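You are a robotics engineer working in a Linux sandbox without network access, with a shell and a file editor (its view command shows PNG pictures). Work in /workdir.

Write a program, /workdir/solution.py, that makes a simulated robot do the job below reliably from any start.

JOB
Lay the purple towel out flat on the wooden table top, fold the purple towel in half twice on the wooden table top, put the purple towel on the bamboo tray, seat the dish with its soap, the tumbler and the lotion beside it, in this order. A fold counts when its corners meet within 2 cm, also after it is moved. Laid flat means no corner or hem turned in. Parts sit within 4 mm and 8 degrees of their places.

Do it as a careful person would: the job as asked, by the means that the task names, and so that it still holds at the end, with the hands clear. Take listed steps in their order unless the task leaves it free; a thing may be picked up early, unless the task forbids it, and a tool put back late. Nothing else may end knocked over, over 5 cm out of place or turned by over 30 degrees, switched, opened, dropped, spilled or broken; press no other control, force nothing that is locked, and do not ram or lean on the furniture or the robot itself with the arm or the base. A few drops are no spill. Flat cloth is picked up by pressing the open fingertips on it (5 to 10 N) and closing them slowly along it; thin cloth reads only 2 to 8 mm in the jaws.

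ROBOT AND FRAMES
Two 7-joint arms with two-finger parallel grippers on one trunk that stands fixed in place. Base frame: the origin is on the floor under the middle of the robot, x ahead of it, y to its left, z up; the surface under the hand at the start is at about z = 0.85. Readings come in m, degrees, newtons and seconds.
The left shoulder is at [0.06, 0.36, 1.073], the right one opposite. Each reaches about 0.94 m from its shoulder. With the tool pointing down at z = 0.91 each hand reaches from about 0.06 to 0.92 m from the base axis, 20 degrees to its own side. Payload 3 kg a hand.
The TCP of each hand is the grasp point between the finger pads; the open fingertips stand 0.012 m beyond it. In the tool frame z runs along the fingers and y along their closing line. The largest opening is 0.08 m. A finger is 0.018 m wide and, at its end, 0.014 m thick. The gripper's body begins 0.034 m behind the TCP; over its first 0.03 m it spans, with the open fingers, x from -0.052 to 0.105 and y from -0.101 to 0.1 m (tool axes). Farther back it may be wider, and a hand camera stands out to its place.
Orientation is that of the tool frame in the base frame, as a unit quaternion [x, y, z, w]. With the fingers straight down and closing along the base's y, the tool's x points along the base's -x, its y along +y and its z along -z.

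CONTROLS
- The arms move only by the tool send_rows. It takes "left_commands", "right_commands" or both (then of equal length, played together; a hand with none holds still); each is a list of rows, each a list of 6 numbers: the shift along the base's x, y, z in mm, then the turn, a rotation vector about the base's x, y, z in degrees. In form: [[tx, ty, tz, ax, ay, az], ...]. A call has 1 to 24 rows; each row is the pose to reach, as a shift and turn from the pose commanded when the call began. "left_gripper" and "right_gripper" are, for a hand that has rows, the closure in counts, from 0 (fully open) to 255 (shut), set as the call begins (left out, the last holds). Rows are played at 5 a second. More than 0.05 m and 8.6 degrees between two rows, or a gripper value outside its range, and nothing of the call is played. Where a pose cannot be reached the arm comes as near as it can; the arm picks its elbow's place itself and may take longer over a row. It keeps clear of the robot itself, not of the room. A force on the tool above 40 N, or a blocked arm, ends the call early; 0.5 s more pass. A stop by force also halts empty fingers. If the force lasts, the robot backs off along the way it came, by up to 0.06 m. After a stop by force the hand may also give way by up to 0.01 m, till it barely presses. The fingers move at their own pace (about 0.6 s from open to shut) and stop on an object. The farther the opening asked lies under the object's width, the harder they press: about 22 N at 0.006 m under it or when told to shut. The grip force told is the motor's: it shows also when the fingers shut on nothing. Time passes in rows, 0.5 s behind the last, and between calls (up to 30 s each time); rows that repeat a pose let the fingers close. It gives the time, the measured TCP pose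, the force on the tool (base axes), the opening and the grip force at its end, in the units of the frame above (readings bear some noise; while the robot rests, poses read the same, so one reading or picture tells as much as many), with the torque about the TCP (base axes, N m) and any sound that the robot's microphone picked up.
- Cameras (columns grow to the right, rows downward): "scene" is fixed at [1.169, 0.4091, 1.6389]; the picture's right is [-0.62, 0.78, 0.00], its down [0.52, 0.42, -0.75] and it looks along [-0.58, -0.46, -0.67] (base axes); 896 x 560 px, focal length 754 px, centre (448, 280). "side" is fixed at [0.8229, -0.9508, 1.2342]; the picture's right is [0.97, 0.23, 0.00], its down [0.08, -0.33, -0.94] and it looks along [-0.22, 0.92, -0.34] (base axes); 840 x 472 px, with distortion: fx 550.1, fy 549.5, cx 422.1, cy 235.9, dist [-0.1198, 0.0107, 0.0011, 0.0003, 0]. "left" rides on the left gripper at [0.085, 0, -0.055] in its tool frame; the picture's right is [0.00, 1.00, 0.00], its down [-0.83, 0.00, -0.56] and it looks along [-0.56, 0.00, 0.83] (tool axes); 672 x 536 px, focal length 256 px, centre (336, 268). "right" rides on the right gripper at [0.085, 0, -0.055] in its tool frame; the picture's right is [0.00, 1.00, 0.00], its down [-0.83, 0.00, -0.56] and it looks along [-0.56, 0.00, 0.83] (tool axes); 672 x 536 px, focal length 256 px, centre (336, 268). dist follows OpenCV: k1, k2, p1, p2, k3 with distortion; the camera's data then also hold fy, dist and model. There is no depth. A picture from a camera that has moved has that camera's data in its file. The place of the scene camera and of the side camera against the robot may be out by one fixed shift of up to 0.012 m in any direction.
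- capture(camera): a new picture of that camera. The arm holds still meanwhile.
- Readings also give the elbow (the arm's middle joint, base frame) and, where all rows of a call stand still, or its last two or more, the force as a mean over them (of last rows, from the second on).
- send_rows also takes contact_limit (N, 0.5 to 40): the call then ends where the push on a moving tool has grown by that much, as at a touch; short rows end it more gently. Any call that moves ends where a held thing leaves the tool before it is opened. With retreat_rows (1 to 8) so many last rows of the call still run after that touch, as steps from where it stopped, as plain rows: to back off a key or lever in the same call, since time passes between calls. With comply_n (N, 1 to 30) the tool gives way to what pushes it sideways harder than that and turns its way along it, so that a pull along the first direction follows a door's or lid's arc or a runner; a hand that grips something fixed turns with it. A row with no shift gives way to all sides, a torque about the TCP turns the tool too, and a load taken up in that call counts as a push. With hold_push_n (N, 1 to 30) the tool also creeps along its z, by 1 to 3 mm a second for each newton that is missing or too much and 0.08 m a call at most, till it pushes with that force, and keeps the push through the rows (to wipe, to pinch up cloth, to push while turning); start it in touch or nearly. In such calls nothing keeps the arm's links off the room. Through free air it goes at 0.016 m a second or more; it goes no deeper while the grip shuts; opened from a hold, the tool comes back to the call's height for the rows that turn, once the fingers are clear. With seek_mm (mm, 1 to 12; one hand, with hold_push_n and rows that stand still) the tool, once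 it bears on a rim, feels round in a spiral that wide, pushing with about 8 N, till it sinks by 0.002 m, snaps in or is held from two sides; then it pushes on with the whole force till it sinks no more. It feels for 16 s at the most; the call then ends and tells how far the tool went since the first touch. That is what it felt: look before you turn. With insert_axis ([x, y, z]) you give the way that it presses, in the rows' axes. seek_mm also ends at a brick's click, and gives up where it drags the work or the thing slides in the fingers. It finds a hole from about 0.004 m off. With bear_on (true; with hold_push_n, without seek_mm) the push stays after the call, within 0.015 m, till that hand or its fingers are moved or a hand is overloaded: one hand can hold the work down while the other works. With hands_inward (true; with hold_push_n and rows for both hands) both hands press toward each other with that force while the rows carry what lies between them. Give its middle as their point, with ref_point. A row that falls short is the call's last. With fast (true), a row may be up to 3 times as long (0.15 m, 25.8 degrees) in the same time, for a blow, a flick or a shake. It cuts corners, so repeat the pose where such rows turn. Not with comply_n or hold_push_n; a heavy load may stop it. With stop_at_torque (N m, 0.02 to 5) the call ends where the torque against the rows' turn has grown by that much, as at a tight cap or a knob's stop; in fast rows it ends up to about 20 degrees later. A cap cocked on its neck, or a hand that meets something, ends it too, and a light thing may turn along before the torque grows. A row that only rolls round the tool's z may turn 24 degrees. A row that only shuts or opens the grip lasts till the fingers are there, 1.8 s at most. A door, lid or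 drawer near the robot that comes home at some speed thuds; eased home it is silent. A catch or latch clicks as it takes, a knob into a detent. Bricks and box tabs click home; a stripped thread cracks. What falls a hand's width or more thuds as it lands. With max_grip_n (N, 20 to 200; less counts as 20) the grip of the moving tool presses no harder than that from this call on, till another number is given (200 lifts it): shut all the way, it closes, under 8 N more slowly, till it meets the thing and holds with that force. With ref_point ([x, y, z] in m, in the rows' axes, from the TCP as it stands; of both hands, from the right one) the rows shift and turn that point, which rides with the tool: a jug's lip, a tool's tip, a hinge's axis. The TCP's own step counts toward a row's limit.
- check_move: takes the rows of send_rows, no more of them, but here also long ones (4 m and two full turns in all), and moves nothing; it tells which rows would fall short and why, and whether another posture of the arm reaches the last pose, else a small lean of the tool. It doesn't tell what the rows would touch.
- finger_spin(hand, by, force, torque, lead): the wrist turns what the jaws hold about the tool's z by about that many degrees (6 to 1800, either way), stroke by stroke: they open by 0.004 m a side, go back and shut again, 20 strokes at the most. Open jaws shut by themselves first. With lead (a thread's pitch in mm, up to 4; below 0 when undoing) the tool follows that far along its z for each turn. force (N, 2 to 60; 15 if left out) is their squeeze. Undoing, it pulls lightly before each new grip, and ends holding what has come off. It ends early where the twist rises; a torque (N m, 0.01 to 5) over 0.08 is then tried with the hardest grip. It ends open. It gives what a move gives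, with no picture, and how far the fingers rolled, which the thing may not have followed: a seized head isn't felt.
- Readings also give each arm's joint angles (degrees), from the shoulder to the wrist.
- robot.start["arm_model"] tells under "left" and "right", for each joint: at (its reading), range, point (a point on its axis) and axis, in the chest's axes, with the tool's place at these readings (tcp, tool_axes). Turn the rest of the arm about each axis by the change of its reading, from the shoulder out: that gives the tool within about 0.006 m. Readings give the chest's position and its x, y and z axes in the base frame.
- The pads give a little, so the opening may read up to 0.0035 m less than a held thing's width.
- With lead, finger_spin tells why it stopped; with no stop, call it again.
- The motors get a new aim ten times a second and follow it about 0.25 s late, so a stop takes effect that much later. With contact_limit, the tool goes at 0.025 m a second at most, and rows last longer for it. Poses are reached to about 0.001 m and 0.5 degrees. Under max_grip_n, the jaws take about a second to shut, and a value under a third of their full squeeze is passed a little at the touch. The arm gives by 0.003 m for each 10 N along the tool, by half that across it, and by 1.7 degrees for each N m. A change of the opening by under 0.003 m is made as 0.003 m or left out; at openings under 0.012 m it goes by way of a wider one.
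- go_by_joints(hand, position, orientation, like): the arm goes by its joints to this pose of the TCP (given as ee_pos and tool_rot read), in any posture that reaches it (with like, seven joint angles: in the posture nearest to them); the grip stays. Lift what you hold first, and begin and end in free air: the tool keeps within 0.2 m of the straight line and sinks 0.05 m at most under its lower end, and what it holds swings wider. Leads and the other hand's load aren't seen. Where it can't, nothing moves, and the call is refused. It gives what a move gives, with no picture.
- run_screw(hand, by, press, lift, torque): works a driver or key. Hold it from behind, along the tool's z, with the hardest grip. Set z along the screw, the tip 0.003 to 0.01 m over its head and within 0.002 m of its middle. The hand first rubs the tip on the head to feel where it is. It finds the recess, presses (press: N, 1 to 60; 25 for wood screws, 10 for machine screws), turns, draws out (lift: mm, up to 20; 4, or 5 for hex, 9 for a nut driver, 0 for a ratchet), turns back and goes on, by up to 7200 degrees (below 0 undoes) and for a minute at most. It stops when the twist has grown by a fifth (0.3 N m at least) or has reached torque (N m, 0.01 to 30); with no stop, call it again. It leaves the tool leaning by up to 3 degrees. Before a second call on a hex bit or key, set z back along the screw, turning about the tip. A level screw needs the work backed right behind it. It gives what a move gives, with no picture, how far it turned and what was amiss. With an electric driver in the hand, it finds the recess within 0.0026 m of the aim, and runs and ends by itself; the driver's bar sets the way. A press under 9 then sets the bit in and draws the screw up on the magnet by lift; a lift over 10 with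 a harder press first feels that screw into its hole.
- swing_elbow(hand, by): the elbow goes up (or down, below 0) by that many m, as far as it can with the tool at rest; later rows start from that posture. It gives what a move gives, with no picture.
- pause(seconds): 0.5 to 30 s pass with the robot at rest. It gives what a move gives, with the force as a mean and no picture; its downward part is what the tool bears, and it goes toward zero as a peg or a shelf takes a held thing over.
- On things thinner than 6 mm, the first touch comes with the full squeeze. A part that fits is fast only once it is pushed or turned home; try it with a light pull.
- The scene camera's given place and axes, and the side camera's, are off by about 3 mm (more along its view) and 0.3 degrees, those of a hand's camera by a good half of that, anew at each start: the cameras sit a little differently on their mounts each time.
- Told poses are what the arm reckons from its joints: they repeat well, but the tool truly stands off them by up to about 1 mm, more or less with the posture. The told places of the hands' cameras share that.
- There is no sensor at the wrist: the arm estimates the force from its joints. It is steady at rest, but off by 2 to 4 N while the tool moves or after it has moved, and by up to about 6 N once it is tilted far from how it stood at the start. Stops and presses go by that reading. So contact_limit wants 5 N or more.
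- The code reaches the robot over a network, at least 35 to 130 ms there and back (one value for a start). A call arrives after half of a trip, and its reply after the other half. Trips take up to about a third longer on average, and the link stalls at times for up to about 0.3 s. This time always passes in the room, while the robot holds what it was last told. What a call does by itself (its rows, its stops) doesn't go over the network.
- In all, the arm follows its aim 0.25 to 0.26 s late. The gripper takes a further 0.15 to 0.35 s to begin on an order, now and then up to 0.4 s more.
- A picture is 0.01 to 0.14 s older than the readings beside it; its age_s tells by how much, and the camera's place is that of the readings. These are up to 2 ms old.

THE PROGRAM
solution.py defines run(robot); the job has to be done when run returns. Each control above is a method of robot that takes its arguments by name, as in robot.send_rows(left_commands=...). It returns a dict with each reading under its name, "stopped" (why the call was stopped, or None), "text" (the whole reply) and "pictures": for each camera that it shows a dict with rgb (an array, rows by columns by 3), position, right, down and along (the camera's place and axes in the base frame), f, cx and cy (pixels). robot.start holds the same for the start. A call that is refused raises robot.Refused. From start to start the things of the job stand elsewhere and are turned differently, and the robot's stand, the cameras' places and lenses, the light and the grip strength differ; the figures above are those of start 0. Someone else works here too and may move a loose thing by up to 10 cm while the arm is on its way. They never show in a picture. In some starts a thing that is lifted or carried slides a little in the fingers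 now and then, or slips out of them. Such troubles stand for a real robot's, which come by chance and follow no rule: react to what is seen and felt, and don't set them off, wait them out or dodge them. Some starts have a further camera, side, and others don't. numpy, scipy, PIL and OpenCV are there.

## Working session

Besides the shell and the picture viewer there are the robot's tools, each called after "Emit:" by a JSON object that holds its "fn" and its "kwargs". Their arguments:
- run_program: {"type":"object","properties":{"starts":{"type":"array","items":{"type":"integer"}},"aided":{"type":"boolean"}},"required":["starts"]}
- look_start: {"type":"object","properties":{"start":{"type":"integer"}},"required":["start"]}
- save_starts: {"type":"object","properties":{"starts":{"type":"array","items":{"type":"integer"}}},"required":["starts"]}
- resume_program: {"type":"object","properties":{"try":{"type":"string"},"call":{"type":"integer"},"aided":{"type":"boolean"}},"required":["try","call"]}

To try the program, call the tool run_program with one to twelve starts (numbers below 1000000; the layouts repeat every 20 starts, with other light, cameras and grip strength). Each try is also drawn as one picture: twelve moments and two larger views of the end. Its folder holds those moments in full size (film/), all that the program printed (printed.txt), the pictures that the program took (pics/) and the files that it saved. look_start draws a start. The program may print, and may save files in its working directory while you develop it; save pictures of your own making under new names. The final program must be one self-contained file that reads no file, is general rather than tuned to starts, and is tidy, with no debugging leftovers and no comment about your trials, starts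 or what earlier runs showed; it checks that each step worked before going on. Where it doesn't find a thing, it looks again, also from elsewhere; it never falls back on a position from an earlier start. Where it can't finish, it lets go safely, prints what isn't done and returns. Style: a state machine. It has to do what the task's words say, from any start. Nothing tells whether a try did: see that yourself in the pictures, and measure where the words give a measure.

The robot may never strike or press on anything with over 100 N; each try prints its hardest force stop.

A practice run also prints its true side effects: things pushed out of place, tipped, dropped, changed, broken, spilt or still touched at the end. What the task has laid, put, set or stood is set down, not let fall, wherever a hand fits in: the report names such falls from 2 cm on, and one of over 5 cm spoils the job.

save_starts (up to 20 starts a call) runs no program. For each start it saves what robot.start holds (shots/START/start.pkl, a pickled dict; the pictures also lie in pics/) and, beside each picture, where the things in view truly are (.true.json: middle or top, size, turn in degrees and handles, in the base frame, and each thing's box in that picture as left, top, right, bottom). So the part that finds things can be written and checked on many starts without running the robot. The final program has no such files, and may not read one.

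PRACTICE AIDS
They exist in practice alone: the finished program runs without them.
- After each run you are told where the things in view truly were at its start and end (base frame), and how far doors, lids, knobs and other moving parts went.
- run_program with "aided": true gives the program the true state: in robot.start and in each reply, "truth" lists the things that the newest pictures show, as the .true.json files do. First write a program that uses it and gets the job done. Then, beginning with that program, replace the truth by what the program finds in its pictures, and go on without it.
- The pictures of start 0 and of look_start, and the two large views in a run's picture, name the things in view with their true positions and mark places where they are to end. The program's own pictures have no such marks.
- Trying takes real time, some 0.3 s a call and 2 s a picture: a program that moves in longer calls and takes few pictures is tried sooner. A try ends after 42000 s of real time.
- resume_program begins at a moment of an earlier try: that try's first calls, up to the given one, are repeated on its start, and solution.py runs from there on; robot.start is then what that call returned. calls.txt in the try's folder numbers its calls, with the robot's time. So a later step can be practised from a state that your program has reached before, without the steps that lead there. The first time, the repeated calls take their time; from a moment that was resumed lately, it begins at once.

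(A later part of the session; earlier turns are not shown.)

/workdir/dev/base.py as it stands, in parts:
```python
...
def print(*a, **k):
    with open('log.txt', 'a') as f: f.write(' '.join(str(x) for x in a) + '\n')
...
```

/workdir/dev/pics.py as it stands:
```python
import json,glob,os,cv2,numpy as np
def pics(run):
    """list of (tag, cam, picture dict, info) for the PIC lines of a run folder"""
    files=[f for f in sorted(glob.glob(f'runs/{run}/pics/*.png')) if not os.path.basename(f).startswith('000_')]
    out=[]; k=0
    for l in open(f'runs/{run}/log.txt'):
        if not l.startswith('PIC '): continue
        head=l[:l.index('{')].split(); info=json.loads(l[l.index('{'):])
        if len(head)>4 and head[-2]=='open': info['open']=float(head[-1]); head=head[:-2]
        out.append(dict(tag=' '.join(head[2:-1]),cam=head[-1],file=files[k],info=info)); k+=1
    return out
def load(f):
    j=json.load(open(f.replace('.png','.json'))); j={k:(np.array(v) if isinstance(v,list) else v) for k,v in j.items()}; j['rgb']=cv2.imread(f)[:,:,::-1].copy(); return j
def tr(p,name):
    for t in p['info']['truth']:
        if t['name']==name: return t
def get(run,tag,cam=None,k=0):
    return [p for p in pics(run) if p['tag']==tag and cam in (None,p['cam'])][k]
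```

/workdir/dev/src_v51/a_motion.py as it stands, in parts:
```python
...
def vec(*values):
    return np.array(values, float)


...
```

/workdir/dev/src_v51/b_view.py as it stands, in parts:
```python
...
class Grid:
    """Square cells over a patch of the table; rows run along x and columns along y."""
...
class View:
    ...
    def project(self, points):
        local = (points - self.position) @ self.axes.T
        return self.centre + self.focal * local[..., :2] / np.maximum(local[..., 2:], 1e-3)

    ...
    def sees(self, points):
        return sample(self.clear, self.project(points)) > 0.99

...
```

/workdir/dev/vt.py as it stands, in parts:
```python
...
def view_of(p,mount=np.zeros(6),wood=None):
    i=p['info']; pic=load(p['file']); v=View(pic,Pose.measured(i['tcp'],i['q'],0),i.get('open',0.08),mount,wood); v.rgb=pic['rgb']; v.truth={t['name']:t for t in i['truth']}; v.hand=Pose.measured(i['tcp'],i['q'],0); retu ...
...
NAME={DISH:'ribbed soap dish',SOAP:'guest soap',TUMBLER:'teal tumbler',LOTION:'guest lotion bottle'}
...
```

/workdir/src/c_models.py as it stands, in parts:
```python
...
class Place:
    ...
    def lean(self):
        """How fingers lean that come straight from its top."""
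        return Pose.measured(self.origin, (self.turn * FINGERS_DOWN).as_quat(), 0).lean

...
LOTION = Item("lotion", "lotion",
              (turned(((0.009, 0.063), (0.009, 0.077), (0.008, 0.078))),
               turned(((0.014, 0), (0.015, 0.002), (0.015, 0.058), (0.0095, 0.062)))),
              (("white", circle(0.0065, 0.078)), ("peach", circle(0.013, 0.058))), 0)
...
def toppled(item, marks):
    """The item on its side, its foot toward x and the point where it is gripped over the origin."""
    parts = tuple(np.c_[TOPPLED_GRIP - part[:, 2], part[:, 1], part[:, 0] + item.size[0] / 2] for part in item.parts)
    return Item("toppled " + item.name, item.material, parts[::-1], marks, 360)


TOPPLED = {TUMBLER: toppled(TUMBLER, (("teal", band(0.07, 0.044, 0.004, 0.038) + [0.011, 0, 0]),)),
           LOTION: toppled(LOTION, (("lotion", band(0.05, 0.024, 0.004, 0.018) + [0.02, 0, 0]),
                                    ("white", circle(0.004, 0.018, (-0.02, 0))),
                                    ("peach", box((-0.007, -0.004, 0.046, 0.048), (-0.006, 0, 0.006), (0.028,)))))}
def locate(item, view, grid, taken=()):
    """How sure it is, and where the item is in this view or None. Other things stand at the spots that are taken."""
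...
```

```bash
cd /workdir && sed -n 400,780p src/f_job.py
```

```text
        views = self.see_from_both_sides(0.18, self.lane, 1)
        towel = self.towel
        self.depth = dict.fromkeys(BOTH, TOWEL_LENGTH - 0.003)
        if not towel.lies_open:
            raise StepFailed("the towel did not open")
        if towel.corners[:, 0].min() < self.edge:
            self.draw_to(-0.035, 1)
            return self.check_flat
        full_size = towel.area > 0.91 * TOWEL_AREA and towel.measures(TOWEL_LENGTH, TOWEL_WIDTH, 0.025)
        if full_size and not towel.stands_up(views, LAYER):
            self.done("lay the towel flat")
            return self.fold_once
        self.depth = {hand: towel.hem(FAR)[hand][0] - towel.hem(NEAR)[hand][0] for hand in BOTH}
        return self.turn_over if self.smoothed else self.smooth_towel

    def smooth_towel(self):
        """Drawing the towel back pulls out rucks at its far corners."""
        self.draw_to(-0.008, 1)
        self.smoothed = True
        return self.check_flat

    def turn_over(self):
        """Lays the towel out anew, held by its near hem."""
        self.take_near_hem(1, 0.16)
        self.lay_out()
        self.let_hem_down(BOTH, AHEAD)
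        self.smoothed = False
        return self.check_flat

    def fold_once(self):
        self.fold_over(TOWEL_LENGTH, 1)
        if not self.towel.measures(TOWEL_LENGTH / 2, TOWEL_WIDTH, 0.02):
            raise StepFailed("the first fold is not even")
        self.done("fold it once")
        return self.turn_strip

    def turn_strip(self):
        """Turns the strip so that one of its ends stands out over the table's edge."""
        edge, y = self.edge, self.near_lane
        start = {LEFT: Pose(self.towel.centre, 2 * LAYER, bearing(self.towel.ahead))}
        self.arms.move({**at_height(start, 0.085), RIGHT: Pose(vec(edge + 0.11, self.lane - 0.33), 0.18, 90)})
        self.hover(start, FULL_OPENING, 2 * LAYER)
        pivot, end = vec(edge + 0.195, y + 0.07), vec(edge + TOWEL_WIDTH / 2 - OVERHANG[2] - 0.002, y)
        way = [Pose(pivot, 0, -25), Pose(pivot, 0, -65), Pose(end + [0.04, 0], 0, -92), Pose(end, 0, -92)]
        self.slide(start, [{LEFT: pose} for pose in way], FULL_OPENING)
        self.see_from_both_sides(0.12, y, 2)
        if not self.towel.measures(TOWEL_WIDTH, TOWEL_LENGTH / 2, 0.035):
            raise StepFailed("the strip did not turn")
        return self.fold_twice

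    def fold_twice(self):
        self.fold_over(TOWEL_WIDTH, 2)
        if not self.towel.measures(TOWEL_WIDTH / 2, TOWEL_LENGTH / 2, 0.025):
            raise StepFailed("the second fold is not even")
        self.done("fold it twice")
        return self.draw_packet

    def draw_packet(self):
        """Turns and slides the packet till the open end with its corners stands out over the table's edge."""
        edge, y, towel = self.edge, self.near_lane, self.towel
        pivot, end = vec(edge + 0.135, y + 0.03), vec(edge + max(towel.size) / 2 - OVERHANG[4], y + 0.01)
        turn = [Pose(pivot, 0, 60), Pose(pivot, 0, -2)] if towel.size[0] < towel.size[1] else []
        start = {RIGHT: Pose(towel.centre, 4 * LAYER, bearing(towel.ahead) + 90 * bool(turn))}
        self.arms.move({LEFT: Pose(vec(edge + 0.16, y + 0.28), 0.17, -90), **at_height(start, 0.1)})
        self.hover(start, FULL_OPENING, 3 * LAYER)
        self.slide(start, [{RIGHT: pose} for pose in (*turn, Pose(end, 0, -2))], FULL_OPENING)
        self.see_towel({RIGHT: Pose(vec(edge + 0.04, y), 0.15, 45)}, 3 * LAYER)
        arrived = all(abs(out - OVERHANG[4]) < 0.012 for out in self.overhang(4).values())
        return self.carry_towel if arrived and self.towel.size[0] > self.towel.size[1] else self.draw_packet

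    def over_bay(self, ahead, height, lean=0, beside=0.0):
        """The right hand over the bay, with its jaws closing along the tray's x."""
        xy = self.tray.of([*(Tray.BAY + [ahead, beside]), 0])[:2]
        return Pose(xy, height, self.tray.yaw + 90, lean * heading(self.tray.yaw))

    def carry_towel(self):
        """Takes all layers near the corners and draws the packet into the bay over the far wall, which combs it."""
        arms, edge = self.arms, self.edge

        def stations(path):
            return [reachable({RIGHT: self.over_bay(*step, beside=-0.009)}) for step in path]

        x, y = np.mean(list(self.towel.hem(NEAR).values()), axis=0) - [0, 0.015]
        self.scoop({RIGHT: vec(x, y)}, NO_TOE, 4)
        arms.move({RIGHT: Pose(vec(edge + 0.03, y), 0.08, 90, 35 * AHEAD)},
                  {RIGHT: Pose(vec(edge + 0.11, y), 0.21, 90, 20 * AHEAD)}, step=0.02)
        arms.move(stations(INTO_BAY)[0], step=0.03)
        self.check_held([RIGHT])
        self.find_tray(self.look(RIGHT))
        arms.move(*stations(INTO_BAY[1:]), step=0.015)
        arms.stay([RIGHT], jaws=0.06)
        arms.move(*stations(OUT_OF_BAY), step=0.02)
        return self.check_bay

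    def check_bay(self):
        view, = self.see_towel({RIGHT: self.over_bay(0, 0.17)}, 4 * LAYER)
        self.find_tray(view)
        if np.any(abs(np.sort(self.towel.size) - [TOWEL_WIDTH / 2, TOWEL_LENGTH / 2]) > 0.05):
            print("the folds have come apart")
            self.todo = STEPS[1:]
            return None
        local = self.tray.turn.inv().apply(lift(self.towel.border, 0) - self.tray.origin)[:, :2] - Tray.BAY
        off_centre = np.linalg.norm(local.min(axis=0) + local.max(axis=0)) / 2
        if np.all(abs(local) < Tray.BAY_SIZE / 2 + 0.01) and off_centre < 0.02:
            self.done("put it on the tray")
            return self.find_item
        return self.centre_packet

    def centre_packet(self):
        start = reachable({RIGHT: Pose(self.towel.centre, Tray.FLOOR + 4 * LAYER, self.tray.yaw + 90)})
        self.hover(start, FULL_OPENING, 4 * LAYER)
        self.slide(start, [{RIGHT: self.over_bay(0, 0)}], FULL_OPENING)
        return self.check_bay

    # ------------------------------------------------------------ handling the goods

    @property
    def item(self):
        """The one that is next to be seated."""
        return GOODS[-len(self.todo)]

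    def seat_of(self, item):
        if item is SOAP:
            dish = self.places.get(DISH)
            xy = dish.xy if dish and self.is_seated(DISH, dish) else self.seat_of(DISH).xy
            return Place.upright(xy, Tray.FLOOR + RIB_HEIGHT, self.tray.yaw)
        spot = {DISH: Tray.DISH_SEAT, TUMBLER: Tray.TUMBLER_SEAT, LOTION: Tray.LOTION_SEAT}[item]
        return Place.upright(self.tray.of([*spot, 0])[:2], Tray.FLOOR, self.tray.yaw)

    def is_seated(self, item, place, leniency=1):
        seat = self.seat_of(item)
        turn = 0 if item.is_round else abs(wrap(place.yaw - seat.yaw, 180))
        return max(np.linalg.norm(place.origin - seat.origin) / 0.0035, turn / 6) < leniency

    def blocks(self, but=()):
        others = [Block.around(item, place) for item, place in self.places.items() if item not in but]
        return tray_blocks(self.tray) + others

    def go_over(self, pose, height, **options):
        """Takes the right hand there without going below that height; by the joints if one comes to its end."""
        arms, goal = self.arms, reachable({RIGHT: pose})
        over = [at_height({RIGHT: end}, height) for end in (arms.pose[RIGHT], pose) if end.height < height - 0.005]
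        if arms.try_move(*over, goal, **options):
            return
        if arms.reply["stopped"]:
            raise StepFailed(arms.reply["stopped"])
        arms.try_move(at_height({RIGHT: arms.pose[RIGHT]}, 0.22))
        arms.untwist(RIGHT, within_reach(RIGHT, pose.at(0.22)))
        arms.move(goal, **options)

    def take(self, grasp):
        """Grips the item and notes its place in the tool's axes."""
        arms, item = self.arms, grasp.item
        place = self.places[item]
        pose = grasp.pose(place, grasp.pick_yaw)
        over = max(place.height + item.size[2] + 0.03, pose.height + 0.045)
        self.go_over(pose.at(over), 0.12, jaws=grasp.width + 0.02)
        view = self.look(RIGHT)
        place = follow(item, place, view)
        if not place:
            raise StepFailed(f"the {item.name} is no longer there")
        place = standing_place(item, place, [view, self.overview])
        pose = grasp.pose(place, grasp.pick_yaw)
        above = replace(grasp, above_foot=item.size[2] + 0.02).pose(place, grasp.pick_yaw)
        arms.move(reachable({RIGHT: above}), jaws=grasp.width + grasp.gap)
        arms.try_move({RIGHT: pose}, step=0.02, contact_limit=8)
        if arms.pose[RIGHT].height > pose.height + 0.003:
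            self.failed_grasps.append(grasp)
            raise StepFailed(f"the hand met something over the {item.name}")
        arms.stay([RIGHT], 2, jaws=0)
        if abs(arms.opening(RIGHT) - grasp.width + 0.001) > 0.004:
            arms.stay([RIGHT], jaws=max(grasp.width + grasp.gap, arms.opening(RIGHT) + 0.004))
            self.failed_grasps.append(grasp)
            raise StepFailed(f"the jaws did not close on the {item.name}")
        del self.places[item]
        self.grasp = grasp
        spin = math.radians(arms.pose[RIGHT].yaw - place.yaw) if item.is_round else 0
        self.note_held(place.nudged(vec(0, 0, 0, 0, 0, spin)))

    def note_held(self, place):
        """The jaws centre what they hold, so only its place along the pads is taken from the picture."""
        pose = self.arms.pose[RIGHT]
        inward = pose.rotation.inv()
        self.held = Place(inward.apply(place.origin - pose.point) * [1, 0, 1], inward * place.turn)

    def check_grasp(self):
        """The item may have slid down till the jaws hold a narrower part of it; the hand then rises by as much."""
        arms, old = self.arms, self.grasp
        fitting = [grasp for grasp in grasps_of(old.item) if grasp.turn == old.turn
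                   and grasp.above_foot >= old.above_foot and abs(arms.opening(RIGHT) - grasp.width) < 0.006]
        if not fitting:
            raise StepFailed(f"the {old.item.name} slipped out")
        self.grasp = replace(old, above_foot=fitting[0].above_foot, width=fitting[0].width)
        slid = self.grasp.above_foot - old.above_foot
        if slid:
            self.held = self.held.nudged(vec(0, 0, -slid, 0, 0, 0))
            arms.move(arms.raised([RIGHT], slid))

    def holding(self):
        pose = self.arms.pose[RIGHT]
        return Place(in_hand(pose, self.held.origin), pose.rotation * self.held.turn)

    def pose_for(self, place, near_yaw):
        """The tool's pose that brings what it holds to this place."""
        turn = place.turn * self.held.turn.inv()
        return Pose.measured(place.origin - turn.apply(self.held.origin), turn.as_quat(), near_yaw)

    def carry_to(self, pose):
        """Carries the held item there, as low as the things on the way allow."""
        load = np.vstack([hand_points(self.grasp.width), self.held.of(np.vstack(self.grasp.item.parts))])
        height = passing_height(self.arms.pose[RIGHT].moved(up=0.02), pose, load, self.blocks())
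        self.go_over(pose, height, step=0.03)

    def lower_to(self, goal):
        """Lowers the held item till it stands; True if it got all the way down."""
        self.arms.try_move({RIGHT: goal.moved(up=-0.004)}, step=0.004, contact_limit=5)
        return self.is_down(goal)

    def is_down(self, goal):
        return self.arms.pose[RIGHT].height < goal.height + 0.0018

    def release(self):
        arms = self.arms
        arms.stay([RIGHT], jaws=self.grasp.width + NARROW_GAP)
        arms.move(arms.raised([RIGHT], 0.03), at_height({RIGHT: arms.pose[RIGHT]}, 0.125), step=0.03)

    # ------------------------------------------------------------ the goods

    def lookouts(self):
        """The poses from which the goods are looked for; the last one sees behind the seated tumbler."""
        spots = ((0.13, -0.06, 0.22), (0.09, -0.16, 0.28), (0.09, 0.14, 0.28), (0.22, 0.0, 0.26))
        return [*(Pose(vec(self.edge + x, self.tray.xy[1] + beside), height) for x, beside, height in spots),
                Pose(self.seat_of(LOTION).xy + [-0.02, 0.05], 0.18, 90)]

    def find_item(self):
        """Looks over both trays, and from other places too if the next item isn't seen standing."""
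        item, y = self.item, self.tray.xy[1]
        grid = Grid(vec(self.edge - 0.04, y - 0.35), vec(self.edge + 0.42, y + 0.36), 0.003)
        for shape in (item, TOPPLED.get(item)):
            self.places.pop(shape, None)
        seated = [place.xy for other, place in self.places.items()
                  if item is not SOAP and other in GOODS[:GOODS.index(item)]]
        views = []
        for pose in self.lookouts():
            self.go_over(pose, 0.13, jaws=FULL_OPENING)
            self.overview = self.look(RIGHT)
            views.append(self.overview)
            self.find_tray(self.overview)
            for other in GOODS[GOODS.index(item):]:
                place = locate(other, self.overview, grid, seated)[1]
                if place:
                    self.places[other] = place
            if item in self.places:
                return self.check_seat if self.is_seated(item, self.places[item]) else self.take_item
        if item in TOPPLED:
            sightings = [locate(TOPPLED[item], view, grid, seated) for view in views]
            for _, rough in sorted(sightings, key=lambda sighting: -sighting[0]):
                if rough and self.see_toppled(TOPPLED[item], rough, seated):
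                    return self.stand_up
        raise StepFailed(f"the {item.name} is not to be seen")

    def see_toppled(self, item, rough, taken):
        """Looks closely from off one end; True if the item lies there."""
        yaw = wrap(rough.yaw, 180, 45)
        self.go_over(Pose(rough.xy - 0.03 * heading(yaw), 0.13, yaw), 0.13)
        self.overview = self.look(RIGHT)
        score, place = locate(item, self.overview, Grid(rough.xy - 0.05, rough.xy + 0.05, 0.002), taken)
        if place and item is TOPPLED[TUMBLER]:
            place = with_ends_told(place, self.overview)
        if score < 0.35 or not place:
            return False
        self.places[item] = place
        return True

    def stand_up(self):
        """A toppled item is first laid on the bare table. There it is taken aslant and swung upright."""
        arms, item = self.arms, TOPPLED[self.item]
        place, spot = self.places[item], Place.upright((self.edge + 0.13, self.tray.xy[1] + 0.25), 0, 130)
        if np.linalg.norm(place.xy - spot.xy) > 0.03 or abs(wrap(place.yaw - spot.yaw)) > 20:
            self.take(plan_grasp(item, place, spot, self.blocks([item]), self.failed_grasps))
            goal = self.pose_for(spot, 40)
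            self.carry_to(goal.moved(up=0.015))
            self.lower_to(goal)
            self.release()
            return self.find_item
        self.take(replace(grasps_of(item)[0], pitch=20, pick_yaw=spot.yaw, gap=WIDE_GAP))
        upright = spot.turn * Rotation.from_euler("y", 90, degrees=True)
        goal = self.pose_for(Place(spot.origin - upright.apply([TOPPLED_GRIP, 0, item.size[2] / 2]), upright), spot.yaw)
        arms.move(arms.raised([RIGHT], 0.06), {RIGHT: goal.moved(up=0.03)}, {RIGHT: goal.moved(up=0.012)}, step=0.03)
        self.lower_to(goal)
        arms.stay([RIGHT], 2, jaws=self.grasp.width + 0.02)
        back = goal.moved(0.05 * heading(spot.yaw), 0.02)
        arms.move({RIGHT: back}, reachable({RIGHT: Pose(back.xy, 0.16, spot.yaw)}), step=0.03)
        return self.find_item

    def take_item(self):
        item = self.item
        blocks = self.blocks((item, DISH) if item is SOAP else (item,))
        self.take(plan_grasp(item, self.places[item], self.seat_of(item), blocks, self.failed_grasps))
        return self.put_item

    def put_item(self):
        """Looks at the seat and at the item in the jaws, and lowers it; if it lands on the rim, again."""
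        arms, item = self.arms, self.item
        rim = {DISH: 0.006, SOAP: 0.009, TUMBLER: 0.008, LOTION: 0.014}[item]
        self.carry_to(self.grasp.pose(self.seat_of(item), self.grasp.seat_yaw).moved(up=rim + 0.008))
        for attempt in range(4):
            self.check_grasp()
            view = self.look(RIGHT)
            self.tray = fit(TRAY, self.tray, [view], on_level(0.003, 0.01), (4, 3, 2))[0]
            seen, met = held_place(item, view, self.holding(), 0.002 if attempt else 0.0004)
            if met > 0.44 and (np.linalg.norm(seen.origin - self.holding().origin) > 0.003 or attempt):
                self.note_held(seen)
            seat, yaw = self.seat_of(item), self.holding().yaw
            yaw = yaw if item.is_round else wrap(seat.yaw, 180, yaw)
            goal = self.pose_for(Place.upright(seat.xy, seat.height, yaw), arms.pose[RIGHT].yaw)
            arms.move({RIGHT: goal.moved(up=rim + 0.003)}, dwell=1)
            if not self.lower_to(goal) and item in (DISH, TUMBLER) and attempt:
                arms.stay([RIGHT], 3, hold_push_n=8, seek_mm=4, insert_axis=[0, 0, -1])
            if self.is_down(goal):
                break
            arms.move({RIGHT: goal.moved(up=rim + 0.008)})
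        else:
            self.lower_to(goal)
        self.release()
        self.rubbed_in = False
        return self.check_seat

    def rub_dish_in(self):
        """Moves the dish round its seat under the fingertips, so that a side that rests on the rim drops in."""
        yaw, seat = self.arms.pose[RIGHT].yaw, self.seat_of(DISH)
        over_ribs = Tray.FLOOR + RIB_HEIGHT + 0.007
        start, end = (self.grasp.pose(place, yaw).at(over_ribs) for place in (self.places[DISH], seat))
        self.go_over(start.at(0.07), 0.1, jaws=0, dwell=3)
        way = [end, *(end.moved(0.0028 * heading(angle)) for angle in range(-30, 391, 30)), end, end]
        self.slide({RIGHT: start}, [{RIGHT: pose} for pose in way], 0)
        self.rubbed_in = True
        return self.check_seat

    def check_seat(self):
        item, yaw = self.item, self.arms.pose[RIGHT].yaw
        self.go_over(Pose(self.seat_of(item).xy + 0.04 * heading(yaw), 0.135, yaw), 0.12, jaws=FULL_OPENING)
        view = self.look(RIGHT)
        self.find_tray(view)
        place, met, _ = fit(item, self.seat_of(item), [view], item.slack(0.004, 0.1, 0.0005))
        if met < 0.45:
            raise StepFailed(f"the {item.name} is not in its place")
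        self.places[item] = place
        if item is DISH and not self.rubbed_in and self.is_seated(item, place, 3):
            return self.rub_dish_in
        if not self.is_seated(item, place):
            print(f"the {item.name} does not sit right")
            self.overview = view
            return self.take_item
        self.done("seat the " + item.name)
        return self.find_item if self.todo else self.review

    def review(self):
        """A last look: what was put in place must still be there."""
        self.go_over(Pose(self.tray.xy - [0.03, 0.03], 0.2), 0.13)
        view = self.look(RIGHT)
        self.find_tray(view)
        for item in (SOAP, TUMBLER, LOTION):
            seat = self.seat_of(item)
            if item.likeness(view, seat.origin[None], seat.yaw)[0] < 0.1:
                self.todo = STEPS[STEPS.index("seat the " + item.name):]
                return self.find_item
        return None


def run(robot):
    job = Job(robot)
    job.run(job.survey)
```

```bash
cd /workdir && cat dev/vt.py dev/mk.sh dev/t9.py; for s in 2 6; do echo == $s; grep -v '^PIC' runs/056_start$s/log.txt | tail -25 | cut -c1-260; done
```

```text
import sys,json,glob,pickle; sys.path.insert(0,'/workdir/dev')
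from pics import *; from mont import mont
for _f in sorted(glob.glob('/workdir/src/[a-f]_*.py')): exec(compile(open(_f).read(),_f,'exec'))
def view_of(p,mount=np.zeros(6),wood=None):
    i=p['info']; pic=load(p['file']); v=View(pic,Pose.measured(i['tcp'],i['q'],0),i.get('open',0.08),mount,wood); v.rgb=pic['rgb']; v.truth={t['name']:t for t in i['truth']}; v.hand=Pose.measured(i['tcp'],i['q'],0); return v
def start_view(s,h):
    st=pickle.load(open(f'/workdir/shots/{s}/start.pkl','rb')); v=View(st['pictures'][h],Pose.measured(st[h+'_ee_pos'],st[h+'_tool_rot'],0),0.08,np.zeros(6),None); v.rgb=st['pictures'][h]['rgb']; v.truth={}
    for f in glob.glob(f'/workdir/shots/{s}/pics/*.true.json'):
        j=json.load(open(f))
        for t in (j if isinstance(j,list) else j.get('things',[])): v.truth[t['name']]=t
    return v
SHOTS=sorted(int(d.split('/')[-1]) for d in glob.glob('/workdir/shots/*'))
def mm(v): return np.round(np.array(v)*1000,1).tolist()
def draw(v,shape,place,col=(0,0,255),z=1,im=None):
    if im is None: im=cv2.resize(v.rgb[:,:,::-1],None,fx=z,fy=z,interpolation=cv2.INTER_CUBIC)
    P,_=shape.outline(place,v)
    for q in v.project(place.of(P)): cv2.circle(im,(int((q[0]*z-.5)*16),int((q[1]*z-.5)*16)),12,col,-1,cv2.LINE_AA,4)
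    return im
NAME={DISH:'ribbed soap dish',SOAP:'guest soap',TUMBLER:'teal tumbler',LOTION:'guest lotion bottle'}
def true_place(v,it):
    t=v.truth.get(NAME[it]); return t and Place.upright(t['centre'][:2],t['centre'][2]-.85-it.size[2]/2,t['yaw']+90)
MOUNT={0:[-1.1,0.2,3.3,1.1,0.7,-1.0],2:[0.9,2.0,-2.9,-1.8,4.1,0.5],5:[-0.1,0.3,-1.3,-1.3,-2.4,-1.6],8:[-1.5,0.1,1.2,-3.8,3.3,-0.8],12:[-0.8,0.5,-2.9,-1.1,-2.5,-0.5],13:[-0.2,0.6,3.9,-2.3,-0.9,1.1],17:[-1.4,-1.0,-0.3,1.1,-2.8,2.1],18:[0.5,0.8,-2.3,-2.3,0.9,0.8]}
def file_view(f,mount=np.zeros(6),wood=None,opening=0.08):
    pic=load(f); A=np.array([pic['right'],pic['down'],pic['along']]); T=np.array([[0,1,0],[-.8266,0,-.5628],[-.5628,0,.8266]])
    R=Rotation.from_matrix(A.T@T); tcp=pic['position']-R.apply([.085,0,-.055]); pose=Pose.measured(tcp,R.as_quat(),0)
    v=View(pic,pose,opening,mount,wood); v.rgb=pic['rgb']; v.hand=pose; return v
mk () 
{ 
    ( echo "import json";
    echo "STARTS = $1";
    shift;
    cat src/a_motion.py dev/log.py dev/idmap.py "$@" ) > solution.py;
    python -c "import ast;ast.parse(open('solution.py').read())"
}
full () { ( echo "import json"; cat src/*.py dev/log.py dev/idmap.py dev/wrap.py "$@" ) > solution.py; python -c "import ast;ast.parse(open('solution.py').read())"; }
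lg () { for d in runs/$1_*; do echo "== $d"; grep -v '^PIC' $d/log.txt | cut -c1-${2:-220}; done; }
lg () { for d in runs/$1*; do echo "== $d"; egrep '^(S |  P|   [a-z!]|[A-Za-z]*Error)' $d/log.txt | sed 's/call <[^>]*> //' | cut -c1-${2:-220}; done; }
ex () { P="$1"; shift; full "$@"; echo "$P" | tr ';' '\n' >> solution.py; python -c "import ast;ast.parse(open('solution.py').read())"; }

T = {0: (LOTION, .1, 40), 1: (TUMBLER, .15, 35), 2: (LOTION, .45, 0), 3: (TUMBLER, .45, 0), 4: (LOTION, .75, 0), 5: (TUMBLER, .7, 0),
     6: (LOTION, .3, 40), 7: (TUMBLER, .35, 35), 8: (DISH, .5, 0), 9: (SOAP, .7, 0), 10: (LOTION, .9, 30), 11: (TUMBLER, .9, 25)}
def run(robot):
    job = Job(robot); s = start_id(robot); log('start', s)
    item, share, lean = T[s]; once = [1]
    carry = Job.carry_to
    def dropping(self, pose):
        if self.grasp.item is not item or not once: return carry(self, pose)
        once.pop(); a = self.arms
        load = np.vstack([hand_points(self.grasp.width), self.held.of(np.vstack(item.parts))])
        h = passing_height(a.pose[RIGHT].moved(up=0.02), pose, load, self.blocks())
        p = a.pose[RIGHT].at(h); q = p.toward(pose.at(h), share)
        a.try_move(reachable({RIGHT: p}), reachable({RIGHT: q}), step=.03)
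        if lean: a.try_move(reachable({RIGHT: replace(q, lean=-lean * heading(q.yaw))}))
        a.stay([RIGHT], 1, jaws=self.grasp.width + .012)
        a.try_move(reachable({RIGHT: q.moved(up=.06)})); a.stay([RIGHT], 1, jaws=0)
        a.try_move(reachable({RIGHT: pose.at(.16)}))
        log('   dropped from', mm(h - self.grasp.above_foot))
    Job.carry_to = dropping
    try:
        job.survey(); job.todo = STEPS[4:]; job.run(job.find_item)
    except Exception: log(traceback.format_exc())
== 2
S put_item FAIL t120-129 dish [-68.0, -108.0, 15.0] y90 | soap [-68.0, -109.0, 27.0] y-90 | tumbler [20.0, -107.0, 45.0] y179 | lotion [-200.0, -129.0, 44.0] y-89 J [11, -21, -4, 126, -1, 75, 8] [6, 40, -24, 70, 19, 83, -169]
  P put_item: the lotion slipped out
S find_item FAIL t133-152 dish [-68.0, -108.0, 15.0] y90 | soap [-68.0, -110.0, 27.0] y-90 | tumbler [20.0, -107.0, 45.0] y179 | lotion [-74.0, -202.0, 24.0] y66 J [11, -21, -4, 126, -1, 75, 8] [13, 27, -23, 90, 11, 66, -102]
  P find_item: the lotion is not to be seen
S find_item FAIL t156-176 dish [-68.0, -108.0, 15.0] y90 | soap [-68.0, -110.0, 27.0] y-90 | tumbler [20.0, -107.0, 45.0] y179 | lotion [-74.0, -202.0, 24.0] y66 J [11, -21, -3, 126, -1, 75, 8] [7, 25, -15, 90, 7, 65, -100]
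  P find_item: the lotion is not to be seen
S find_item FAIL t179-199 dish [-68.0, -108.0, 15.0] y90 | soap [-68.0, -110.0, 27.0] y-90 | tumbler [20.0, -107.0, 45.0] y179 | lotion [-74.0, -202.0, 24.0] y66 J [10, -21, -3, 126, -1, 75, 8] [2, 25, -10, 90, 4, 65, -98]
  P find_item: the lotion is not to be seen
S find_item FAIL t202-221 dish [-68.0, -108.0, 15.0] y90 | soap [-68.0, -110.0, 27.0] y-90 | tumbler [20.0, -107.0, 45.0] y179 | lotion [-74.0, -202.0, 24.0] y66 J [10, -21, -3, 126, -1, 75, 8] [-4, 24, -2, 91, 1, 65, -96]
  P find_item: the lotion is not to be seen
S find_item FAIL t225-246 dish [-68.0, -108.0, 15.0] y90 | soap [-68.0, -110.0, 27.0] y-90 | tumbler [20.0, -107.0, 45.0] y179 | lotion [-74.0, -202.0, 24.0] y66 J [10, -21, -3, 126, -1, 75, 8] [-9, 25, 3, 90, -2, 65, -95]
  P find_item: the lotion is not to be seen
S find_item FAIL t249-268 dish [-68.0, -108.0, 15.0] y90 | soap [-68.0, -110.0, 27.0] y-90 | tumbler [20.0, -107.0, 45.0] y179 | lotion [-74.0, -202.0, 24.0] y66 J [10, -21, -3, 126, -1, 75, 8] [-14, 25, 9, 90, -4, 65, -93]
  P find_item: the lotion is not to be seen
S find_item FAIL t272-292 dish [-68.0, -108.0, 15.0] y90 | soap [-68.0, -110.0, 27.0] y-90 | tumbler [20.0, -107.0, 45.0] y179 | lotion [-74.0, -202.0, 24.0] y66 J [10, -21, -3, 126, -1, 75, 8] [-20, 26, 18, 90, -9, 66, -91]
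  P find_item: the lotion is not to be seen
S find_item FAIL t295-315 dish [-68.0, -108.0, 15.0] y90 | soap [-68.0, -110.0, 27.0] y-90 | tumbler [20.0, -107.0, 45.0] y179 | lotion [-74.0, -202.0, 24.0] y66 J [10, -21, -3, 126, -1, 75, 8] [-27, 27, 26, 90, -12, 66, -89]
  P find_item: the lotion is not to be seen
S find_item FAIL t319-339 dish [-68.0, -108.0, 15.0] y90 | soap [-68.0, -110.0, 27.0] y-90 | tumbler [20.0, -107.0, 45.0] y179 | lotion [-74.0, -202.0, 24.0] y66 J [10, -21, -3, 126, -1, 75, 8] [-34, 29, 35, 90, -18, 67, -85]
  P find_item: the lotion is not to be seen
S find_item FAIL t342-361 dish [-68.0, -108.0, 15.0] y90 | soap [-68.0, -110.0, 27.0] y-90 | tumbler [20.0, -107.0, 45.0] y179 | lotion [-74.0, -202.0, 24.0] y66 J [10, -21, -2, 126, -1, 75, 8] [-42, 32, 45, 90, -24, 68, -82]
  P find_item: the lotion is not to be seen
S find_item FAIL t364-382 dish [-68.0, -108.0, 15.0] y90 | soap [-68.0, -110.0, 27.0] y-90 | tumbler [20.0, -107.0, 45.0] y179 | lotion [-74.0, -202.0, 24.0] y66 J [9, -21, -2, 126, -1, 75, 8] [-51, 39, 59, 89, -35, 72, -76]
  P find_item: the lotion is not to be seen
  P Not done: seat the lotion
== 6
S take_item FAIL t194-200 dish [-67.0, -107.0, 15.0] y-91 | soap [-65.0, -106.0, 27.0] y-93 | tumbler [19.0, -108.0, 45.0] y-95 | lotion [-149.0, -100.0, 39.0] y170 J [6, -21, 0, 126, 0, 75, 6] [19, -2, -16, 136, 6, 54, -151]
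  P take_item: the lotion is no longer there
S find_item ok t203-211 dish [-67.0, -107.0, 15.0] y-91 | soap [-65.0, -106.0, 27.0] y-93 | tumbler [19.0, -108.0, 45.0] y-95 | lotion [-149.0, -100.0, 39.0] y170 J [6, -21, 0, 126, 0, 75, 6] [0, -27, -2, 137, -1, 70, -2]
   grasp lotion h 0.049 p 10 150>150 gap 0.015
   take 50.1 F 0.1
S take_item FAIL t211-217 dish [-67.0, -107.0, 15.0] y-91 | soap [-65.0, -106.0, 27.0] y-93 | tumbler [19.0, -108.0, 45.0] y-95 | lotion [-149.0, -100.0, 39.0] y170 J [6, -21, 0, 126, 0, 75, 6] [21, -2, -18, 136, 6, 54, -150]
  P take_item: the lotion is no longer there
S find_item ok t219-228 dish [-67.0, -107.0, 15.0] y-91 | soap [-65.0, -106.0, 27.0] y-93 | tumbler [19.0, -108.0, 45.0] y-95 | lotion [-149.0, -100.0, 39.0] y170 J [6, -21, 0, 126, 0, 75, 6] [1, -27, -4, 137, -2, 70, -2]
   grasp lotion h 0.049 p 10 150>150 gap 0.015
   take 50.1 F 0.0
S take_item FAIL t228-234 dish [-67.0, -107.0, 15.0] y-91 | soap [-65.0, -106.0, 27.0] y-93 | tumbler [19.0, -108.0, 45.0] y-95 | lotion [-149.0, -100.0, 39.0] y170 J [6, -21, 0, 126, 0, 75, 6] [23, -2, -19, 136, 6, 54, -150]
  P take_item: the lotion is no longer there
S find_item FAIL t238-261 dish [-67.0, -107.0, 15.0] y-91 | soap [-65.0, -106.0, 27.0] y-93 | tumbler [19.0, -108.0, 45.0] y-95 | lotion [-149.0, -100.0, 39.0] y170 J [6, -21, 0, 126, 0, 75, 6] [-9, 34, -10, 84, 6, 63, -14]
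  P find_item: the lotion is not to be seen
S find_item FAIL t263-282 dish [-67.0, -107.0, 15.0] y-91 | soap [-65.0, -106.0, 27.0] y-93 | tumbler [19.0, -108.0, 45.0] y-95 | lotion [-149.0, -100.0, 39.0] y170 J [6, -21, 0, 126, 0, 75, 6] [-1, 25, 9, 90, -5, 66, -80]
  P find_item: the lotion is not to be seen
S find_item ok t286-292 dish [-67.0, -107.0, 15.0] y-91 | soap [-65.0, -106.0, 27.0] y-93 | tumbler [19.0, -108.0, 45.0] y-95 | lotion [-149.0, -100.0, 39.0] y170 J [6, -21, 0, 126, 0, 75, 6] [-3, -27, 0, 137, 0, 70, -3]
   grasp lotion h 0.049 p 10 150>150 gap 0.015
   take 50.1 F 0.1
S take_item FAIL t292-298 dish [-67.0, -107.0, 15.0] y-91 | soap [-65.0, -106.0, 27.0] y-93 | tumbler [19.0, -108.0, 45.0] y-95 | lotion [-149.0, -100.0, 39.0] y170 J [6, -21, 0, 126, 0, 75, 6] [18, -2, -15, 136, 6, 54, -151]
  P take_item: the lotion is no longer there
S find_item FAIL t301-320 dish [-67.0, -107.0, 15.0] y-91 | soap [-65.0, -106.0, 27.0] y-93 | tumbler [19.0, -108.0, 45.0] y-95 | lotion [-149.0, -100.0, 39.0] y170 J [6, -21, 0, 126, 0, 75, 6] [-5, 26, 15, 90, -7, 66, -79]
  P find_item: the lotion is not to be seen
S find_item ok t324-332 dish [-67.0, -107.0, 15.0] y-91 | soap [-65.0, -106.0, 27.0] y-93 | tumbler [19.0, -108.0, 45.0] y-95 | lotion [-149.0, -100.0, 39.0] y170 J [6, -21, 0, 126, 0, 75, 6] [-8, -27, 4, 137, 2, 70, -5]
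  P Not done: seat the lotion
```

```bash
cd /workdir && cat dev/pics.py dev/mont.py; cat > dev/t_lean0.py <<'E'
import sys; sys.path.insert(0,'/workdir/dev')
from vt import *
NEW=TOPPLED[LOTION]; OLD=toppled(LOTION,NEW.marks[:2])
for run in ('056_start2','056_start6'):
    P=pics(run); v0=view_of(P[0]); seen=set(); ims=[]
    for p in P:
        t=tr(p,NAME[LOTION])
        if p['tag'] not in('find_item','stand_up','take_item') or not t or t['tilt']<10: continue
        key=(tuple(np.round(p['info']['tcp'],2)))
        if key in seen: continue
        seen.add(key); v=view_of(p,np.array(p['info']['mount']),wood=v0.wood); c=vec(*t['centre'][:2])
        if not v.sees(np.array([t['centre']]))[0]: continue
        r=''
        for sh in (OLD,NEW,LOTION):
            s,pl=locate(sh,v,Grid(c-.1,c+.1,.003))
            r+=' | %.2f'%s if pl else ' |  -  '
        print(run,p['file'][-13:-10],p['tag'],'tilt',t['tilt'],t['centre'],'h %.2f d %.2f'%(v.hand.height,np.linalg.norm(v.hand.xy-c)),r)
        q=v.project(np.array([t['centre']]))[0].astype(int); im=np.pad(v.rgb,((80,80),(80,80),(0,0)))[q[1]:q[1]+160,q[0]:q[0]+160]
        ims.append(cv2.resize(im[:,:,::-1],None,fx=2,fy=2,interpolation=cv2.INTER_CUBIC))
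    cv2.imwrite('/tmp/%s.png'%run,np.hstack(ims[:5]))
E
python dev/t_lean0.py; python - <<'E'
import cv2,numpy as np
a=[cv2.imread('/tmp/056_start%d.png'%k) for k in (2,6)]
w=max(x.shape[1] for x in a)
cv2.imwrite('/tmp/lean.png',np.vstack([np.pad(x,((0,0),(0,w-x.shape[1]),(0,0))) for x in a]))
E
```

```text
import json,glob,os,cv2,numpy as np
def pics(run):
    """list of (tag, cam, picture dict, info) for the PIC lines of a run folder"""
    files=[f for f in sorted(glob.glob(f'runs/{run}/pics/*.png')) if not os.path.basename(f).startswith('000_')]
    out=[]; k=0
    for l in open(f'runs/{run}/log.txt'):
        if not l.startswith('PIC '): continue
        head=l[:l.index('{')].split(); info=json.loads(l[l.index('{'):])
        if len(head)>4 and head[-2]=='open': info['open']=float(head[-1]); head=head[:-2]
        out.append(dict(tag=' '.join(head[2:-1]),cam=head[-1],file=files[k],info=info)); k+=1
    return out
def load(f):
    j=json.load(open(f.replace('.png','.json'))); j={k:(np.array(v) if isinstance(v,list) else v) for k,v in j.items()}; j['rgb']=cv2.imread(f)[:,:,::-1].copy(); return j
def tr(p,name):
    for t in p['info']['truth']:
        if t['name']==name: return t
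def get(run,tag,cam=None,k=0):
    return [p for p in pics(run) if p['tag']==tag and cam in (None,p['cam'])][k]
import sys,cv2,numpy as np
def mont(ims,cols,w=None,labels=None):
    out=[]
    for k,im in enumerate(ims):
        if isinstance(im,str): im=cv2.imread(im)
        if im is None: im=np.zeros((100,100,3),np.uint8)
        if im.ndim==2: im=cv2.cvtColor(im,cv2.COLOR_GRAY2BGR)
        if w: im=cv2.resize(im,(w,int(im.shape[0]*w/im.shape[1])),interpolation=cv2.INTER_AREA if w<im.shape[1] else cv2.INTER_CUBIC)
        im=im.copy()
        if labels: 
            cv2.putText(im,str(labels[k]),(4,18),0,0.55,(0,0,0),3);cv2.putText(im,str(labels[k]),(4,18),0,0.55,(0,255,255),1)
        out.append(im)
    H=max(i.shape[0] for i in out);W=max(i.shape[1] for i in out)
    rows=(len(out)+cols-1)//cols
    M=np.zeros((H*rows,W*cols,3),np.uint8)
    for k,im in enumerate(out):
        M[k//cols*H:k//cols*H+im.shape[0],k%cols*W:k%cols*W+im.shape[1]]=im
    return M
if __name__=='__main__':
    o,cols,w=sys.argv[1],int(sys.argv[2]),int(sys.argv[3])
    fs=sys.argv[4:]
    cv2.imwrite(o,mont(fs,cols,w,['/'.join(f.split('/')[-3::2]) for f in fs]))
056_start2 116 find_item tilt 116 [0.591, -0.572, 0.874] h 0.22 d 0.17  | 0.39 |  -   |  -  
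056_start2 119 find_item tilt 116 [0.591, -0.572, 0.874] h 0.28 d 0.13  | 0.67 |  -   |  -  
056_start2 122 find_item tilt 116 [0.591, -0.572, 0.874] h 0.28 d 0.36  | 0.39 |  -   |  -  
056_start2 126 find_item tilt 116 [0.591, -0.572, 0.874] h 0.26 d 0.20  | 0.57 |  -   |  -  
056_start2 158 find_item tilt 116 [0.591, -0.572, 0.874] h 0.28 d 0.13  | 0.42 |  -   |  -  
056_start2 313 find_item tilt 116 [0.591, -0.572, 0.874] h 0.26 d 0.20  | 0.44 |  -   |  -  
056_start6 115 find_item tilt 180 [0.516, -0.32, 0.889] h 0.22 d 0.04  |  -   |  -   |  -  
056_start6 119 find_item tilt 180 [0.516, -0.32, 0.889] h 0.28 d 0.08  |  -   |  -   | 0.33
056_start6 122 find_item tilt 180 [0.516, -0.32, 0.889] h 0.28 d 0.24  |  -   |  -   |  -  
056_start6 126 find_item tilt 180 [0.516, -0.32, 0.889] h 0.26 d 0.13  |  -   |  -   |  -  
056_start6 129 find_item tilt 180 [0.516, -0.32, 0.889] h 0.18 d 0.22  |  -   |  -   |  -  
056_start6 161 take_item tilt 180 [0.516, -0.32, 0.889] h 0.11 d 0.00  |  -   |  -   |  -  
```

```bash
cd /workdir && cat src/e_plan.py
```

```text
# ---------------------------------------------------------------- room for the hand

@dataclass(frozen=True)
class Block:
    """An upright box or cylinder that reaches from the table up to its top."""
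    place: Place
    size: np.ndarray
    top: float
    is_round: bool = False

    @staticmethod
    def around(item, place):
        return Block(Place.upright(place.xy, 0, place.yaw), item.size[:2], place.height + item.size[2], item.is_round)

    def distance(self, points):
        local = abs(self.place.turn.inv().apply(points - self.place.origin)[:, :2])
        if self.is_round:
            beside = np.linalg.norm(local, axis=1) - self.size[0] / 2
        else:
            beside = (local - self.size / 2).max(axis=1)
        return np.maximum(beside, points[:, 2] - TABLE_Z - self.top).min()


def tray_blocks(tray):
    """The walls, the divider and the folded towel."""
    x, y = (Tray.SIZE - Tray.WALL) / 2
    across, along = vec(Tray.SIZE[0], Tray.WALL), vec(Tray.WALL, Tray.SIZE[1])
    parts = [((0, y), across, Tray.HEIGHT), ((0, -y), across, Tray.HEIGHT), ((0, Tray.DIVIDER_Y), across, Tray.HEIGHT),
             ((x, 0), along, Tray.HEIGHT), ((-x, 0), along, Tray.HEIGHT), (Tray.BAY, Tray.BAY_SIZE - 0.03, 0.045)]
    return [Block(Place.upright(tray.of([*centre, 0])[:2], 0, tray.yaw), size, top) for centre, size, top in parts]


def hand_points(opening):
    """Points on the underside of the hand, in the tool's axes."""
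    body = [box((-0.028, 0, 0.028), np.linspace(-0.102, 0.102, 21), (-0.034, -0.06)),
            box((-0.052, -0.04), (-0.018, 0, 0.018), (-0.038, -0.06)),
            box(np.linspace(0.04, 0.106, 7), (-0.016, 0, 0.016), (-0.037,))]
    fingers = [box((-0.009, 0, 0.009), side * (opening / 2 + thick * vec(0, 0.5, 1)), (z,)) for side in (-1, 1)
               for thick, z in ((0.014, FINGERTIP), (0.014, -0.005), (0.021, -0.012), (0.027, -0.018))]
    return np.vstack(body + fingers)


def room(points, blocks):
    return min(block.distance(points) for block in blocks)


def in_hand(pose, points):
    return pose.point + pose.rotation.apply(points)


@dataclass(frozen=True)
class Grasp:
    """How the right hand takes an item and how it is turned at the seat."""
    item: Item
    above_foot: float
    width: float
    turn: float = 0.0
    along: float = 0.0
    pitch: float = 0.0
    pick_yaw: float = 0.0
    seat_yaw: float = 0.0
    gap: float = 0.0

    def yaws(self, place):
        if self.item.is_round:
            return range(-60, 151, 30)
        first = wrap(place.yaw + self.turn, 180, -15)
        return [yaw for yaw in (first, first + 180) if yaw < 160]

    def pose(self, place, near_yaw):
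        yaw = near_yaw if self.item.is_round else wrap(place.yaw + self.turn, 180, near_yaw)
        dip = 0.007 * abs(math.sin(math.radians(self.pitch)))
        point = place.of([self.along, 0, self.above_foot + dip])
        return Pose(point[:2], point[2] - TABLE_Z, yaw, place.lean + self.pitch * heading(yaw))


GRASPS = (Grasp(DISH, 0.02, 0.056),
          Grasp(SOAP, 0.025, 0.044), Grasp(SOAP, 0.025, 0.068, turn=90),
          Grasp(TUMBLER, 0.064, 0.056),
          Grasp(LOTION, 0.049, 0.03), Grasp(LOTION, 0.057, 0.03), Grasp(LOTION, 0.0765, 0.018),
          *(Grasp(TOPPLED[TUMBLER], 0.036, 0.053 - 0.09 * along, along=along) for along in (0, 0.03, -0.016)),
          Grasp(TOPPLED[LOTION], 0.018, 0.03), Grasp(TOPPLED[LOTION], 0.018, 0.03, along=0.032))
WIDE_GAP, NARROW_GAP = 0.015, 0.008


def grasps_of(item):
    return [grasp for grasp in GRASPS if grasp.item is item]


def plan_grasp(item, place, seat, blocks, avoid):
    """The grasp that leaves most room at both ends with little turning and leaning."""
    def merit(grasp, at, yaw, gap):
        pose = grasp.pose(at, yaw)
        clear = room(in_hand(pose, hand_points(grasp.width + gap)), blocks)
        short = 300 * max(0.0, -spare_reach(RIGHT, pose.moved(up=0.04)))
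        hidden = room(lift([at.xy - 0.055 * heading(yaw)], 0.065), blocks) < 0.008
        return 1000 * min(clear, 0.005) + 100 * min(clear, 0.02) - short - 2 * hidden

    best = (-np.inf, None)
    for (rank, grasp), pitch in itertools.product(enumerate(grasps_of(item)), (0, -10, 10, -20, 20, -30, 30)):
        grasp = replace(grasp, pitch=pitch)
        picks = {(yaw, gap): merit(grasp, place, yaw, gap) - 1.5 * (gap == NARROW_GAP)
                 for yaw in grasp.yaws(place) for gap in (WIDE_GAP, NARROW_GAP)}
        puts = {yaw: merit(grasp, seat, yaw, NARROW_GAP) for yaw in grasp.yaws(seat)}
        for ((pick_yaw, gap), pick), (seat_yaw, put) in itertools.product(picks.items(), puts.items()):
            effort = abs(pitch) / 15 + abs(pick_yaw - seat_yaw) / 90 + abs(seat_yaw - 60) / 200 + 3 * rank
            tried = sum(1 + (other.pitch == pitch) + (other.along == grasp.along) for other in avoid
                        if other.item is item and abs(other.pick_yaw - pick_yaw) < 15)
            score = pick + put - effort - 4 * tried
            if score > best[0]:
                best = (score, replace(grasp, pick_yaw=pick_yaw, seat_yaw=seat_yaw, gap=gap))
    return best[1]


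def passing_height(start, end, points, blocks):
    """The lowest height at which these points of the tool pass over everything on the way."""
    height = max(start.height, end.height)
    way = [start.toward(end, share) for share in np.linspace(0, 1, 25)]
    while height < 0.25 and any(room(in_hand(within_reach(RIGHT, pose.at(height)), points), blocks) < 0.015
                                for pose in way):
        height += 0.01
    return height
```

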